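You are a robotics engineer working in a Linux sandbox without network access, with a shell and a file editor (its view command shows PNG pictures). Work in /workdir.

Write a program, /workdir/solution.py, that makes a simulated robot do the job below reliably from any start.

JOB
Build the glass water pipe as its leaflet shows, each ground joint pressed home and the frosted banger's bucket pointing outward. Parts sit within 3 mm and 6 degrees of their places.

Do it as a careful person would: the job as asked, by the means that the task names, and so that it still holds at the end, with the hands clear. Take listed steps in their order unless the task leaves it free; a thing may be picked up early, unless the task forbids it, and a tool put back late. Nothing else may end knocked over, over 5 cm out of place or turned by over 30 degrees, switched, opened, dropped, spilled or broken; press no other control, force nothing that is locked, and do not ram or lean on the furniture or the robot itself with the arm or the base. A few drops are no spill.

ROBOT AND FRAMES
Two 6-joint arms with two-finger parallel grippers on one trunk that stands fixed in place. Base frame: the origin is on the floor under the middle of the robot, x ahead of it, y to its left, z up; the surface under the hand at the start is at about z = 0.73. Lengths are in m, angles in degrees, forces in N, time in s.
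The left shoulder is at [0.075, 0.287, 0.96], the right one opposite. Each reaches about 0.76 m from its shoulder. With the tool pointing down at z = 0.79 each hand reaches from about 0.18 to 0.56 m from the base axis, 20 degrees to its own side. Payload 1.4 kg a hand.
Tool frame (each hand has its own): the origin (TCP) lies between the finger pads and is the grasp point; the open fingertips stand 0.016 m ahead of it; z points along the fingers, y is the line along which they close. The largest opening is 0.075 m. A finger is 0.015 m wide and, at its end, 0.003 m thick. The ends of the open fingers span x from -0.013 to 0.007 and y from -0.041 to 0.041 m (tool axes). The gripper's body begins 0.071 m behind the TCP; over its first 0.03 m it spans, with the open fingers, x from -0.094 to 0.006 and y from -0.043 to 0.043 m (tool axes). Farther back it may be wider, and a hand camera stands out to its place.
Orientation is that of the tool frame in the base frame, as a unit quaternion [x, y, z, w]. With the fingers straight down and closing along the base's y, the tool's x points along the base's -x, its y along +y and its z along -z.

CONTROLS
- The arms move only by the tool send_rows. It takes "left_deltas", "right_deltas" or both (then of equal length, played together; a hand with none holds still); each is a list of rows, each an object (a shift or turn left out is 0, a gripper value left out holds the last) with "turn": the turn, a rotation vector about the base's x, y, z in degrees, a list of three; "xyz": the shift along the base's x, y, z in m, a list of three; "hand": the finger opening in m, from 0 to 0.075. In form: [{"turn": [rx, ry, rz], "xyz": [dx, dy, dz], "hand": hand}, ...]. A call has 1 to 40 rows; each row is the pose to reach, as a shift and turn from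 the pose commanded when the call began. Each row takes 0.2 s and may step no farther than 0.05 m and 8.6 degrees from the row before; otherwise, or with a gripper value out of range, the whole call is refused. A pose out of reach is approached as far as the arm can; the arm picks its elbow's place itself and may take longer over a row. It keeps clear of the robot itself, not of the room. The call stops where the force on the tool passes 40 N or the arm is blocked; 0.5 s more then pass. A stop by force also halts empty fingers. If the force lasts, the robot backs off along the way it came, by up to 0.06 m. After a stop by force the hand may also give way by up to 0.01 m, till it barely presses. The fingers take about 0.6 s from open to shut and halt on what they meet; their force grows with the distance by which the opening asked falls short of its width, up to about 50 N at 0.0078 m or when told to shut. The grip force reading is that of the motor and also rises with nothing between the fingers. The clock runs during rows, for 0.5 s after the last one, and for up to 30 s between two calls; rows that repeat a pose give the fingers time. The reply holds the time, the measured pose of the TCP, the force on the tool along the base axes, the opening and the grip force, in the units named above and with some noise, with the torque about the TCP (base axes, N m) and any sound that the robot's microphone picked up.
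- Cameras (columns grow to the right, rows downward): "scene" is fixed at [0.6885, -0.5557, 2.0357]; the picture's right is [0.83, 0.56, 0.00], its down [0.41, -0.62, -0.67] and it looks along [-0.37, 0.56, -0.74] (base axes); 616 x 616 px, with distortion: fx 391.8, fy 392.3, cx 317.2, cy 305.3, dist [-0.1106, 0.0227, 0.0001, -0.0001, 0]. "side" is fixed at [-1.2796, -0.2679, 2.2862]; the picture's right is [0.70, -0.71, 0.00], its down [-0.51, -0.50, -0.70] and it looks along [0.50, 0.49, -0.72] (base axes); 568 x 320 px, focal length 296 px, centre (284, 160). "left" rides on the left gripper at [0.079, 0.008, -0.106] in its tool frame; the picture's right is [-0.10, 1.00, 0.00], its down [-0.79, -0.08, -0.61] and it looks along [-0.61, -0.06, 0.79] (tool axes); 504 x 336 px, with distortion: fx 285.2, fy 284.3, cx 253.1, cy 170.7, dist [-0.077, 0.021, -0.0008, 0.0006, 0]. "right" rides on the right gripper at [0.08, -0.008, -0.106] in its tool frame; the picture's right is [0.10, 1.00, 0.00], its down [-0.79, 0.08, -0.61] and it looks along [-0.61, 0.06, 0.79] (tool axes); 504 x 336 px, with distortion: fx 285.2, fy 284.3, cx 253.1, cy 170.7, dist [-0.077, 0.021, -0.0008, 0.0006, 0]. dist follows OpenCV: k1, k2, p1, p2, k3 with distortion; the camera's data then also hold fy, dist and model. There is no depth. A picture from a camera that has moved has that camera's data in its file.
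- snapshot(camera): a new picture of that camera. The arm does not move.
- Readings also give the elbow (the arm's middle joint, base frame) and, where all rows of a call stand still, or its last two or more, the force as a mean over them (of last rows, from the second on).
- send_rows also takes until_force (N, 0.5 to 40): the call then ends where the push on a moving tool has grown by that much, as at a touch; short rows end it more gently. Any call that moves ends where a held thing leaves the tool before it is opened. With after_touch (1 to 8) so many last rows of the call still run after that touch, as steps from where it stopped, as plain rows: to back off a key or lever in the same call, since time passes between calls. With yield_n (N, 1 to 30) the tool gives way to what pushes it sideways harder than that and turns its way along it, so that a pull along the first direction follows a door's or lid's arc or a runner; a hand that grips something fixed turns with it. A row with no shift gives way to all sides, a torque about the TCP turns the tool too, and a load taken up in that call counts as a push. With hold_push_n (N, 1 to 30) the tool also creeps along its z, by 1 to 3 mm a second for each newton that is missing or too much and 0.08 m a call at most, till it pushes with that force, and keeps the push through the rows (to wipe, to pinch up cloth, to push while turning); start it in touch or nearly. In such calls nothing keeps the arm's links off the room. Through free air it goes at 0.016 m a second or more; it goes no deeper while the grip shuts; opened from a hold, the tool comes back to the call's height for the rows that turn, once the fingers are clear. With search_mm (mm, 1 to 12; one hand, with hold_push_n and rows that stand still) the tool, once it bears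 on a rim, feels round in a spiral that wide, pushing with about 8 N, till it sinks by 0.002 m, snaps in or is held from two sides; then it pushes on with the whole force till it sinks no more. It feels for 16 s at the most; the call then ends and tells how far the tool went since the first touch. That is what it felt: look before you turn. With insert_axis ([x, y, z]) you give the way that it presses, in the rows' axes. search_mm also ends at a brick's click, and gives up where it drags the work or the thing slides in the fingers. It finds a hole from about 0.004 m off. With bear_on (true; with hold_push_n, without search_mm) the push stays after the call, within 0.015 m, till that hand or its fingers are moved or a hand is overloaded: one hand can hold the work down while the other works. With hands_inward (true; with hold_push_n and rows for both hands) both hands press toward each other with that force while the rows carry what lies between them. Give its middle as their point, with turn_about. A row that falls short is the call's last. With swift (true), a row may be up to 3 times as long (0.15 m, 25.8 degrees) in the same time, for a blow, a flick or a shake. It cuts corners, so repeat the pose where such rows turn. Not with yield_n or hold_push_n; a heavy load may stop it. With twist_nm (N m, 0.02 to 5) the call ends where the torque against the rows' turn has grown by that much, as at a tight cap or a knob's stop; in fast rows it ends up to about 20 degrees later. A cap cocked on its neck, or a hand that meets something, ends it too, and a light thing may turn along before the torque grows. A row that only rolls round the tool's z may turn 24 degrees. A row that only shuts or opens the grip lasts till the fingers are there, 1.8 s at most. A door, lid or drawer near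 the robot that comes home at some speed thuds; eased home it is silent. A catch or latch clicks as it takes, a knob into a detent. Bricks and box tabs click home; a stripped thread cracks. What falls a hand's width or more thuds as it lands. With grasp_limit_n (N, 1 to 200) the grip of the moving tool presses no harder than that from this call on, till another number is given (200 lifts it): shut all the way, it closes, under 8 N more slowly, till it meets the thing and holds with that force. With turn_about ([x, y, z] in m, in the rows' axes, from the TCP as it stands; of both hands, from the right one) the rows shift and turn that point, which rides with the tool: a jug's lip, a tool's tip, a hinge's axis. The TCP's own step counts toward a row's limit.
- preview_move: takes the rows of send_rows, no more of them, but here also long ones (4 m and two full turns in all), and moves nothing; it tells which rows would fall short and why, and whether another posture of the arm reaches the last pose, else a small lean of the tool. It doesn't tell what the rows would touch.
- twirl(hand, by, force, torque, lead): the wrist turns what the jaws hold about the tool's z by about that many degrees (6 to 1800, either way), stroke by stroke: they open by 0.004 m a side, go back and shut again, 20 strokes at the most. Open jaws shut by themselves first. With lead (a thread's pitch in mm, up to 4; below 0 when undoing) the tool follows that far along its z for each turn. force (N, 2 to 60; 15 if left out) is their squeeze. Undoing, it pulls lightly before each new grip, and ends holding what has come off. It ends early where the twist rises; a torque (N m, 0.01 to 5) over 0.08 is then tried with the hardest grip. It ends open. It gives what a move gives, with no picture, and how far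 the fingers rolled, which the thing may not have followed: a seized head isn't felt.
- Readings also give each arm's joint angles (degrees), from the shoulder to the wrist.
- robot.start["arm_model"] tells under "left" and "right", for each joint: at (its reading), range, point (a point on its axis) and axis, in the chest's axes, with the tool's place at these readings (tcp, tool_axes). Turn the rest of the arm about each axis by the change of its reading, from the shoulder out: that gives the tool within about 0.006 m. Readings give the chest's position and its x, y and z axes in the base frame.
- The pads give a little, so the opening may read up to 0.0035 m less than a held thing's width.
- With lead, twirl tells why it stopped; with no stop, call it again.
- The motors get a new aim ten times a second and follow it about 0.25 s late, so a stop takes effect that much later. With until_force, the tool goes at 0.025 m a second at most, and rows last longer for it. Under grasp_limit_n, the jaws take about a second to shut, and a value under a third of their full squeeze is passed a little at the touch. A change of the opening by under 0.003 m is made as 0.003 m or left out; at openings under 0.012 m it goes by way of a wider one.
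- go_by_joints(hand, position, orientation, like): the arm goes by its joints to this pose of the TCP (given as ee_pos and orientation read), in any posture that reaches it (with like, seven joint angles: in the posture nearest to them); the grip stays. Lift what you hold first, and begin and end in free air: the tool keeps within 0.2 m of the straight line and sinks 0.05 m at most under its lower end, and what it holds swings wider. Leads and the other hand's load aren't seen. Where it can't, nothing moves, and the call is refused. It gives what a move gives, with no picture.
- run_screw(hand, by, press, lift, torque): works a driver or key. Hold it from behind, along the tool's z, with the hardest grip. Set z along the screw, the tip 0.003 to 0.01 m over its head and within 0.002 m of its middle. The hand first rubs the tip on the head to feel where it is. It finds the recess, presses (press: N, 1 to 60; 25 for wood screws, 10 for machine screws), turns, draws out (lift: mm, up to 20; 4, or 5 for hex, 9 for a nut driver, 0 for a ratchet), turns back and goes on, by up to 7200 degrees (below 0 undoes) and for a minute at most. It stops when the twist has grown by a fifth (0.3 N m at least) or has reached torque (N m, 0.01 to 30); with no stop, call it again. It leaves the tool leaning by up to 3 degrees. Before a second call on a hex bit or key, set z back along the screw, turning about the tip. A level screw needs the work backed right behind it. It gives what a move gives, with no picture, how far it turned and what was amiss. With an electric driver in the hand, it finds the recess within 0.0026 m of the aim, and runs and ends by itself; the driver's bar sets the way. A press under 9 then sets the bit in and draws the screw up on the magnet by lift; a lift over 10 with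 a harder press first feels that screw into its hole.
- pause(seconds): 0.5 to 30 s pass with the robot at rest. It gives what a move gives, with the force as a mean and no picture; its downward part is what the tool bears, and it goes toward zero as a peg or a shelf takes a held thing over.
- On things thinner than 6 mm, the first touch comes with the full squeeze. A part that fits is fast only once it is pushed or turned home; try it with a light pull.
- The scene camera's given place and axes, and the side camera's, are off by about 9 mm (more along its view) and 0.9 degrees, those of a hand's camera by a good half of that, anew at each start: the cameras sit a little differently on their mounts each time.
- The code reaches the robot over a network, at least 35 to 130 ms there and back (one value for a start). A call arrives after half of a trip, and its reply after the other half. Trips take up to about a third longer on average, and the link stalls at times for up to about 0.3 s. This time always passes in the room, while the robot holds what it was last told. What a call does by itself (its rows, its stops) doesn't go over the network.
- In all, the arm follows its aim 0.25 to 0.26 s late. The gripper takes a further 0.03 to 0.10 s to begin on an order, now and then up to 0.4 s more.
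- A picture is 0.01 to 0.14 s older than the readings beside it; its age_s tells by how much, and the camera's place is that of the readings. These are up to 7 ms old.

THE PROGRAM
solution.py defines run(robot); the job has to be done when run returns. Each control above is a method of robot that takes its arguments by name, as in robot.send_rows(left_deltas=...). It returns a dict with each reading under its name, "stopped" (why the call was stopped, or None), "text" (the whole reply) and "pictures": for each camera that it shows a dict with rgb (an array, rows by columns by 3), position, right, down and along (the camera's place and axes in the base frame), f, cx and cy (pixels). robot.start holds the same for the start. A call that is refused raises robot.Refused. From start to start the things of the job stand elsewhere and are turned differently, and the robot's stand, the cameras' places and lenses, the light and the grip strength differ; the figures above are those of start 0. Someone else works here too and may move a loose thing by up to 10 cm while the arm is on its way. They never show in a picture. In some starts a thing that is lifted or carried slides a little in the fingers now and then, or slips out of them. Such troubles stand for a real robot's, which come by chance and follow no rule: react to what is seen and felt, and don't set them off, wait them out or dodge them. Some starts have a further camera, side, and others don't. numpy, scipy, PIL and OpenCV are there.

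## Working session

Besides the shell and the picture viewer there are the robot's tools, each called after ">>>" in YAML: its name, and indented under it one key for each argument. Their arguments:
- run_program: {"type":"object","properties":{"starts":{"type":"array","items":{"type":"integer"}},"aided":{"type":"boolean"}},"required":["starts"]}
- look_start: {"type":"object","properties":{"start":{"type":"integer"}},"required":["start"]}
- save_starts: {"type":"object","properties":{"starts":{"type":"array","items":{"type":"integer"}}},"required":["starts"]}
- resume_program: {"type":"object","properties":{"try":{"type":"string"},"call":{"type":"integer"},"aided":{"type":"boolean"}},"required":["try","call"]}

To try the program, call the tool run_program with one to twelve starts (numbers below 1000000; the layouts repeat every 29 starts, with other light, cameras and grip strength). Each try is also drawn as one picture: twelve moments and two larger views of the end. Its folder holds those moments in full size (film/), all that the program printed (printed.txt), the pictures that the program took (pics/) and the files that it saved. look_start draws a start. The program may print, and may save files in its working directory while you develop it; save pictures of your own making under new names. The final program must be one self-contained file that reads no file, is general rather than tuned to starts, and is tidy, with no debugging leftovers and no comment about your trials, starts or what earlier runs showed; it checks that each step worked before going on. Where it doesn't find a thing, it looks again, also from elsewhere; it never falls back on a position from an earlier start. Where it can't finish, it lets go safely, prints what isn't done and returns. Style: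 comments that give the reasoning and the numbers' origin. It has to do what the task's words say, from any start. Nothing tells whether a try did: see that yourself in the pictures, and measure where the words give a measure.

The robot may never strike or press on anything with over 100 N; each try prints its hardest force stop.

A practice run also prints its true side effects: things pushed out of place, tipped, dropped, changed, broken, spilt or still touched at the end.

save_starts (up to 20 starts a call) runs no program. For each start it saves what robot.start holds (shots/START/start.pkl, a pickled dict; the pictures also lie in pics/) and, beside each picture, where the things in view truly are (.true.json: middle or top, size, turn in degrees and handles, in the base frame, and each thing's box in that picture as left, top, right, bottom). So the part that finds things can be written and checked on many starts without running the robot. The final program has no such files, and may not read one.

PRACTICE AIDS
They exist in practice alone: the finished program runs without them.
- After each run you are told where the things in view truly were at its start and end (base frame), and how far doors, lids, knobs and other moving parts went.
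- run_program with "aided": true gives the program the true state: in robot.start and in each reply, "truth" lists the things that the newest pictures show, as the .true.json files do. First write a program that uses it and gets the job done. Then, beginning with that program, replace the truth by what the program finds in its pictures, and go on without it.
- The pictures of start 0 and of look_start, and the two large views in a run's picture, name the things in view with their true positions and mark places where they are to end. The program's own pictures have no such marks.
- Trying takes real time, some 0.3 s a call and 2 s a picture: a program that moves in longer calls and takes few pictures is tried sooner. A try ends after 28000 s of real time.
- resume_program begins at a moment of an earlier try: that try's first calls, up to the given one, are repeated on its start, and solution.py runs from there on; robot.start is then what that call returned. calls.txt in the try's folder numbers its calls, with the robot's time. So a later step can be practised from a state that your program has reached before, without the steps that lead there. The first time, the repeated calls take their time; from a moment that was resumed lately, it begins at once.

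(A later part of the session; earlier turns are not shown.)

View /tmp/a.png

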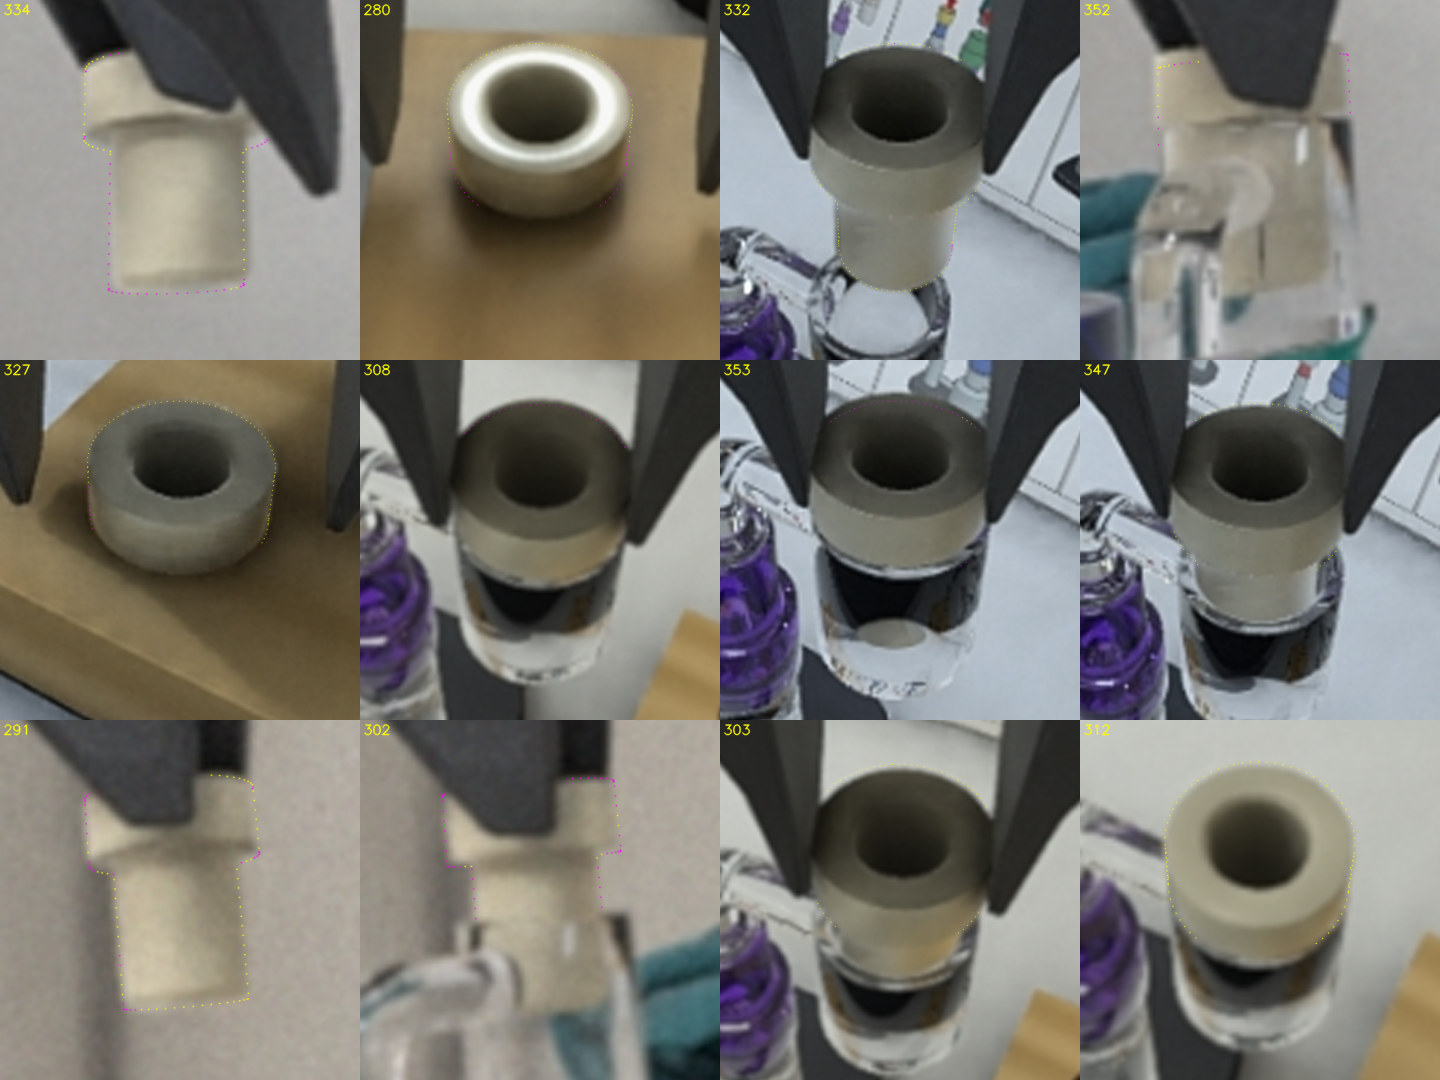

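```bash
cd /workdir && (python3 fromrun.py runs/018_start10{45,46,49,51,55} > /tmp/f1.txt 2>&1 & python3 fromrun.py runs/018_start10{58,59,67,68,72} > /tmp/f2.txt 2>&1 &) ; cat train.py; cat unet.py | head -80; free -m
```

```text
import os;os.environ['OMP_NUM_THREADS']=os.environ['OPENBLAS_NUM_THREADS']='1'
import sys,glob,time,pickle,argparse,multiprocessing as mp
from unet import *
cv2.setNumThreads(1)
ap=argparse.ArgumentParser();ap.add_argument('out');ap.add_argument('--init');ap.add_argument('--minutes',type=float,default=30);ap.add_argument('--lr',type=float,default=.012)
ap.add_argument('--procs',type=int,default=1);ap.add_argument('--widths',default='16,24,32,32');ap.add_argument('--val',default='start41');ap.add_argument('--batch',type=int,default=8);ap.add_argument('--quant',type=float,default=0);ap.add_argument('--wd',type=float,default=.02)
A=ap.parse_args();S=160
files=sorted(glob.glob('lab/*.png'));val=[f for f in files if any(v in f for v in A.val.split(','))];files=[f for f in files if f not in val]
CW=np.array([1,1,1,1.5,3,2,2,2,2,2,3,2,3,3,2.5],F)
def index(f):
    im=cv2.imread(f,-1);l=im[::4,::4,3];out={}
    for c in range(1,15):
        yx=np.argwhere(l==c)
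        if len(yx)>3: out[c]=(yx[np.random.default_rng(0).integers(len(yx),size=16)]*4).astype('i2'),len(yx)
    return white_of(im[...,:3]),out
key=str([(f,os.path.getmtime(f)) for f in files]);cache='/tmp/train_cache.npy'
if not os.path.exists(cache+'.pkl') or pickle.load(open(cache+'.pkl','rb'))[0]!=key:
    M=np.lib.format.open_memmap(cache,'w+','u1',(len(files),336,504,4))
    for k,f in enumerate(files): M[k]=cv2.imread(f,-1)
    M.flush();del M;pickle.dump((key,[index(f) for f in files]),open(cache+'.pkl','wb'))
IDX=pickle.load(open(cache+'.pkl','rb'))[1];M=np.load(cache,mmap_mode='r')
byclass={c:np.array([k for k,(_,o) in enumerate(IDX) if c in o]) for c in range(1,15)}
bycum={c:np.cumsum([min(IDX[k][1][c][1],300)**.5 for k in ks]) for c,ks in byclass.items()}
PC=np.array([2.2,.7,.8,1,5,1,1.3,.6,.6,1,1.3,1,1,1.2,1]);PC/=PC.sum()
EYE=np.r_[np.eye(15,dtype=F),np.zeros((241,15),F)]
def targets(l):
    t=EYE[l[::2,::2]]+EYE[l[1::2,::2]];t+=EYE[l[::2,1::2]];t+=EYE[l[1::2,1::2]];t*=F(.25)
    bad=(l==255);h=np.ascontiguousarray(l[::2,::2]);k=np.ones((3,3),'u1');edge=cv2.dilate(np.where(h==255,0,h).astype('u1'),k)!=cv2.erode(h,k);edge&=h!=255
    w=cv2.dilate(t@CW,k)*(1+2*edge)*~(bad[::2,::2]|bad[1::2,::2]|bad[::2,1::2]|bad[1::2,1::2]);return t,w.astype(F)
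def crop(rng,NOISE):
    c=rng.choice(15,p=PC)
    if c==0: k=rng.integers(len(M));ctr=rng.uniform((40,40),(464,296))
    else: k=byclass[c][np.searchsorted(bycum[c],rng.random()*bycum[c][-1])];ctr=IDX[k][1][c][0][rng.integers(16)][::-1]+rng.normal(size=2)*25
    ctr=np.clip(ctr,(55,55),(449,281));a=rng.normal()*.25 if rng.random()<.75 else rng.uniform(-3.2,3.2);sc=np.exp(rng.uniform(-.3,.25))
    R=sc*np.array([[np.cos(a),-np.sin(a)],[np.sin(a),np.cos(a)]])*(rng.choice((-1,1)),1);T=np.c_[R,ctr-R@(S/2,S/2)];src=np.asarray(M[k])
    im=cv2.warpAffine(src,T,(S,S),flags=cv2.INTER_CUBIC|cv2.WARP_INVERSE_MAP,borderMode=cv2.BORDER_REPLICATE)[...,:3].astype(F)
    ll=cv2.warpAffine(np.ascontiguousarray(src[...,3]),T,(S,S),flags=cv2.INTER_NEAREST|cv2.WARP_INVERSE_MAP,borderValue=255)
    inside=cv2.warpAffine(np.ones((336,504),'u1'),T,(S,S),flags=cv2.INTER_NEAREST|cv2.WARP_INVERSE_MAP)
    r=rng.random()
    if r<.25: im=cv2.GaussianBlur(im,(0,0),rng.uniform(.4,.9))
    elif r<.45: im=im+F(rng.uniform(0,1))*(im-cv2.GaussianBlur(im,(0,0),1))
    sat=np.exp(rng.normal()*.1);C=(np.eye(3)*sat+(1-sat)/3)*np.exp(rng.normal(size=3)*.035+np.array([1,0,-1])*rng.normal()*.04)
    im=im@C.astype(F);o=rng.integers(256,size=2);im+=NOISE[o[0]:o[0]+S,o[1]:o[1]+S]*F(rng.random()**2*5)
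    white=IDX[k][0]*np.exp(rng.normal()*.13);im=(np.maximum(im,0)/F(white))**F(np.exp(rng.normal()*.08))
    return prepare(im,1)*inside[...,None],*targets(ll)
def quantised(P,q):
    Q={}
    for k,v in P.items():
        st=q*np.sqrt((v**2).mean())*(.3 if k in('in','out','mix') else 1) if v.ndim==4 else 0;Q[k]=(np.round(v/st)*st).astype(F) if st else v
    return Q
def gradient(P,rng,NOISE):
    net=Net(quantised(P,A.quant) if A.quant else P);L=0
    for _ in range(A.batch):
        x,t,w=crop(rng,NOISE);p=softmax(net.forward(x[None]))[0]
        L+=-((t*np.log(p+1e-7))@np.ones(15,F)*w).mean()/A.batch;p-=t;p*=(w/F(w.size))[...,None];net.backward(p[None])
    return net.G,L
def validate(P):
    I=np.zeros(15);U=np.zeros(15);L=0
    for f in val[::max(1,len(val)//40)]:
        im=cv2.imread(f,-1);p=infer(P,im[...,:3]);t,w=targets(im[...,3]);m=w>0;I+=np.minimum(p,t)[m].sum(0);U+=np.maximum(p,t)[m].sum(0)
    return ' '.join('%.0f'%x for x in 1000*I/(U+1e-9))
def polar(G):
    X=G/(np.linalg.norm(G)+1e-9);tr=X.shape[0]>X.shape[1];X=X.T if tr else X
    for _ in range(5): B=X@X.T;X=3.4445*X+(-4.775*B+2.0315*B@B)@X
    return X.T if tr else X
def worker(conn,seed):
    rng=np.random.default_rng(seed);N=noise(rng)
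    while True: conn.send(gradient(conn.recv(),rng,N))
def noise(rng): return (rng.normal(size=(256+S,256+S,3))*.6+rng.normal(size=(256+S,256+S,1))*.8).astype(F)
rng=np.random.default_rng(int(time.time()));N=noise(rng);P=pickle.load(open(A.init,'rb')) if A.init else init(rng,tuple(map(int,A.widths.split(','))))
print('params',sum(v.size for v in P.values()),'pictures',len(files),len(val),flush=True);conns=[]
for k in range(A.procs-1): a,b=mp.Pipe();mp.Process(target=worker,args=(b,rng.integers(1e9)),daemon=True).start();conns.append(a)
m={k:np.zeros_like(v) for k,v in P.items()};v2={k:np.zeros_like(v) for k,v in P.items()};t0=time.time();step=0;Ls=[];nxt=.02
while (u:=(time.time()-t0)/60/A.minutes)<1:
    for c in conns: c.send(P)
    G,L=gradient(P,rng,N)
    for c in conns:
        g,l=c.recv();L=(L+l)/2
        for k in G: G[k]+=g[k]
    step+=1;Ls.append(L);lr=A.lr*min(1,step/100)*min(1,(1-u)/.75+.01);nrm=np.sqrt(sum((g**2).sum() for g in G.values()));avg=nrm if step==1 else .98*avg+.02*min(nrm,2*avg)
    for k in P:
        g=G[k]*F(min(1,1.5*avg/nrm));m[k]=F(.9)*m[k]+F(.1)*g
        if g.ndim==4 and k!='out': P[k]*=F(1-lr*A.wd);P[k]-=(lr*polar((.9*m[k]+.1*g).reshape(-1,g.shape[-1])).reshape(g.shape)).astype(F)
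        else: v2[k]=F(.99)*v2[k]+F(.01)*g*g;P[k]-=(lr*.2*m[k]/(np.sqrt(v2[k]/(1-.99**step))+1e-8)).astype(F)
    if u>nxt: nxt+=.1;print('%.2f'%u,step,'loss %.4f'%np.mean(Ls),validate(quantised(P,A.quant) if A.quant else P),flush=True);Ls=[];pickle.dump(P,open(A.out+'.part','wb'))
pickle.dump(P,open(A.out,'wb'));print('end',step,validate(quantised(P,A.quant) if A.quant else P))
"""tiny U-Net with hand-written backprop (development)"""
import numpy as np,cv2
F=np.float32
WIDTHS=(16,24,32,32);CLASSES=15
def shapes(W=WIDTHS):
    S=[('in',3,12,W[0]),('e0',3,W[0],W[0])]
    for k in range(1,len(W)): S+=[('d%d'%k,1,4*W[k-1],W[k]),('e%d'%k,3,W[k],W[k])]
    S+=[('mid',3,W[-1],W[-1])]
    for k in range(len(W)-2,-1,-1): S+=[('u%d'%k,1,W[k+1],4*W[k]),('r%d'%k,3,W[k],W[k])]
    return S+[('mix',1,W[0],2*W[0]),('out',1,2*W[0],CLASSES)]
def init(rng,W=WIDTHS):
    P={}
    for n,k,c,d in shapes(W):
        g=.5 if n[0] in 'eru' or n=='mid' else .3 if n=='out' else 1
        P[n]=(rng.normal(size=(k,k,c,d))*g*np.sqrt(2/(k*k*c))).astype(F);P[n+'b']=np.zeros(d,F)
    return P
def fold(x):
    n,h,w,c=x.shape;return x.reshape(n,h//2,2,w//2,2*c).transpose(0,1,3,2,4).reshape(n,h//2,w//2,4*c)
def unfold(x):
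    n,h,w,c=x.shape;return x.reshape(n,h,w,2,c//2).transpose(0,1,3,2,4).reshape(n,2*h,2*w,c//4)
from numpy.lib.stride_tricks import as_strided
def cols(x):
    n,h,w,c=x.shape;p=np.zeros((n,h+2,w+2,c),F);p[:,1:-1,1:-1]=x
    return np.ascontiguousarray(as_strided(p,(n,h+2,w,3*c),p.strides))
def conv3(X,W):
    n,h2,w,c3=X.shape;X=X.reshape(n,-1,c3);W=W.reshape(3,c3,-1);m=(h2-2)*w
    y=X[:,:m]@W[0];y+=X[:,w:m+w]@W[1];y+=X[:,2*w:]@W[2]
    return y.reshape(n,h2-2,w,-1)
class Net:
    def __init__(s,P): s.P=P;s.G={k:np.zeros_like(v) for k,v in P.items()};s.depth=sum(k[0]=='d' and k[-1]!='b' for k in P)
    def conv(s,n,x):
        W=s.P[n]
        if len(W)==1: s.c[n]=x;y=(x.reshape(-1,x.shape[-1])@W[0,0]).reshape(x.shape[:3]+(-1,))
        else: X=s.c[n]=cols(x);y=conv3(X,W)
        y+=s.P[n+'b'];return y
    def back(s,n,g,need=True):
        W=s.P[n];X=s.c[n];G=g.reshape(-1,g.shape[-1]);s.G[n+'b']+=np.ones(len(G),F)@G
        if len(W)==1: s.G[n][0,0]+=X.reshape(len(G),-1).T@G;return (G@W[0,0].T).reshape(X.shape)
        N,h,w,d=g.shape;Xf=X.reshape(N,-1,X.shape[-1]);gf=g.reshape(N,-1,d)
        for k in range(3): s.G[n][k]+=(Xf[:,k*w:(k+h)*w].transpose(0,2,1)@gf).sum(0).reshape(3,-1,d)
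        if need: return conv3(cols(g),np.ascontiguousarray(W[::-1,::-1].transpose(0,1,3,2)))
    def relu(s,n,y): np.maximum(y,0,out=y);s.a[n]=y;return y
    def res(s,n,x): y=s.conv(n,x);y+=x;return s.relu(n,y)
    def resb(s,n,g): g*=s.a[n]>0;o=s.back(n,g);o+=g;return o
    def forward(s,x):
        s.c={};s.a={};x=s.res('e0',s.relu('in',s.conv('in',fold(x))));skips=[]
        for k in range(1,s.depth+1): skips.append(x);x=s.res('e%d'%k,s.relu('d%d'%k,s.conv('d%d'%k,fold(x))))
        x=s.res('mid',x)
        for k in range(s.depth-1,-1,-1): y=unfold(s.conv('u%d'%k,x));y+=skips[k];x=s.res('r%d'%k,s.relu('u%d'%k,y))
        return s.conv('out',s.relu('mix',s.conv('mix',x)))
    def backward(s,g):
        g=s.back('out',g);g*=s.a['mix']>0;g=s.back('mix',g);sk=[]
        for k in range(s.depth): g=s.resb('r%d'%k,g);g*=s.a['u%d'%k]>0;sk.append(g);g=s.back('u%d'%k,fold(g))
        g=s.resb('mid',g)
        for k in range(s.depth,0,-1): g=s.resb('e%d'%k,g);g*=s.a['d%d'%k]>0;g=unfold(s.back('d%d'%k,g));g+=sk[k-1]
        g=s.resb('e0',g);g*=s.a['in']>0;s.back('in',g,False)
MIX=np.array([[1,1,1],[4,0,-4],[-3,6,-3]],F).T
def white_of(rgb): return np.percentile(rgb[::4,::4].mean(2),85)
def prepare(rgb,white): return (np.sqrt(np.maximum(rgb,0)/F(white)+F(.02))-F(.7))@MIX
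def softmax(z): z=z-z.max(-1,keepdims=True);np.exp(z,out=z);z/=z.sum(-1,keepdims=True);return z
def infer(P,rgb):
    x=np.pad(prepare(rgb.astype(F),white_of(rgb)),((0,-rgb.shape[0]%32),(0,-rgb.shape[1]%32),(0,0)))
    return softmax(Net(P).forward(x[None].astype(F))[0,:rgb.shape[0]//2,:rgb.shape[1]//2])
               total        used        free      shared  buff/cache   available
Mem:            3984         458        2594          13        1191        3526
Swap:              0           0           0
```

```bash
cd /workdir && ls && ls data | tail -30 && cat /tmp/f1.txt /tmp/f2.txt | tail -30; ps aux | grep python | head; free -m; df -h /tmp /workdir; wc src/*
```

```text
c1.py
calls.py
campose.py
classic.py
data
devassist.py
devload.py
devpush.py
devrec.py
devsetup.py
devtask.py
devtruth.py
e8.py
export.py
fing.pkl
fromrun.py
jumps.py
lab
labels.py
loose1.py
mk.sh
mont.py
net
old
pics
py
runs
s10.pkl
shapecheck.py
shots
show.py
show_truth.py
showdata.py
showlab.py
solution.py
solve1.py
src
start0
sysid.py
t_banger.py
t_cover.py
t_d.py
t_plan.py
t_survey.py
t_tmp.py
train.py
unet.py
015_start36.pkl
015_start40.pkl
015_start41.pkl
015_start42.pkl
015_start43.pkl
015_start44.pkl
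015_start48.pkl
015_start50.pkl
015_start51.pkl
017_start1015.pkl
017_start1016.pkl
017_start1017.pkl
017_start1020.pkl
017_start1021.pkl
017_start1023.pkl
017_start1026.pkl
017_start1029.pkl
017_start1030.pkl
017_start1031.pkl
017_start1038.pkl
017_start1043.pkl
018_start1044.pkl
018_start1045.pkl
018_start1046.pkl
018_start1049.pkl
018_start1050.pkl
018_start1051.pkl
018_start1055.pkl
018_start1058.pkl
018_start1059.pkl
agent     7705  0.0  0.0   4320  2652 ?        S    00:57   0:00 grep python
               total        used        free      shared  buff/cache   available
Mem:            3984         870        2273          13        1100        3113
Swap:              0           0           0
Filesystem      Size  Used Avail Use% Mounted on
/dev/vda        252G   10G   72G  13% /
/dev/vda        252G   10G   72G  13% /
    13     36    311 src/00_head.py
   107    395   3087 src/10_math.py
    91    825   5172 src/20_kin.py
   136    941   7159 src/30_solids.py
    64    765   4876 src/40_kit.py
   344   2341  18611 src/50_world.py
   114    779   5895 src/52_view.py
   315   2501  19799 src/55_plan.py
   106    650   5781 src/60_motion.py
   203   1348  11196 src/65_eyes.py
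   423   2424  20820 src/70_task.py
   625    771  74172 src/90_network.py
  2541  13776 176879 total
```

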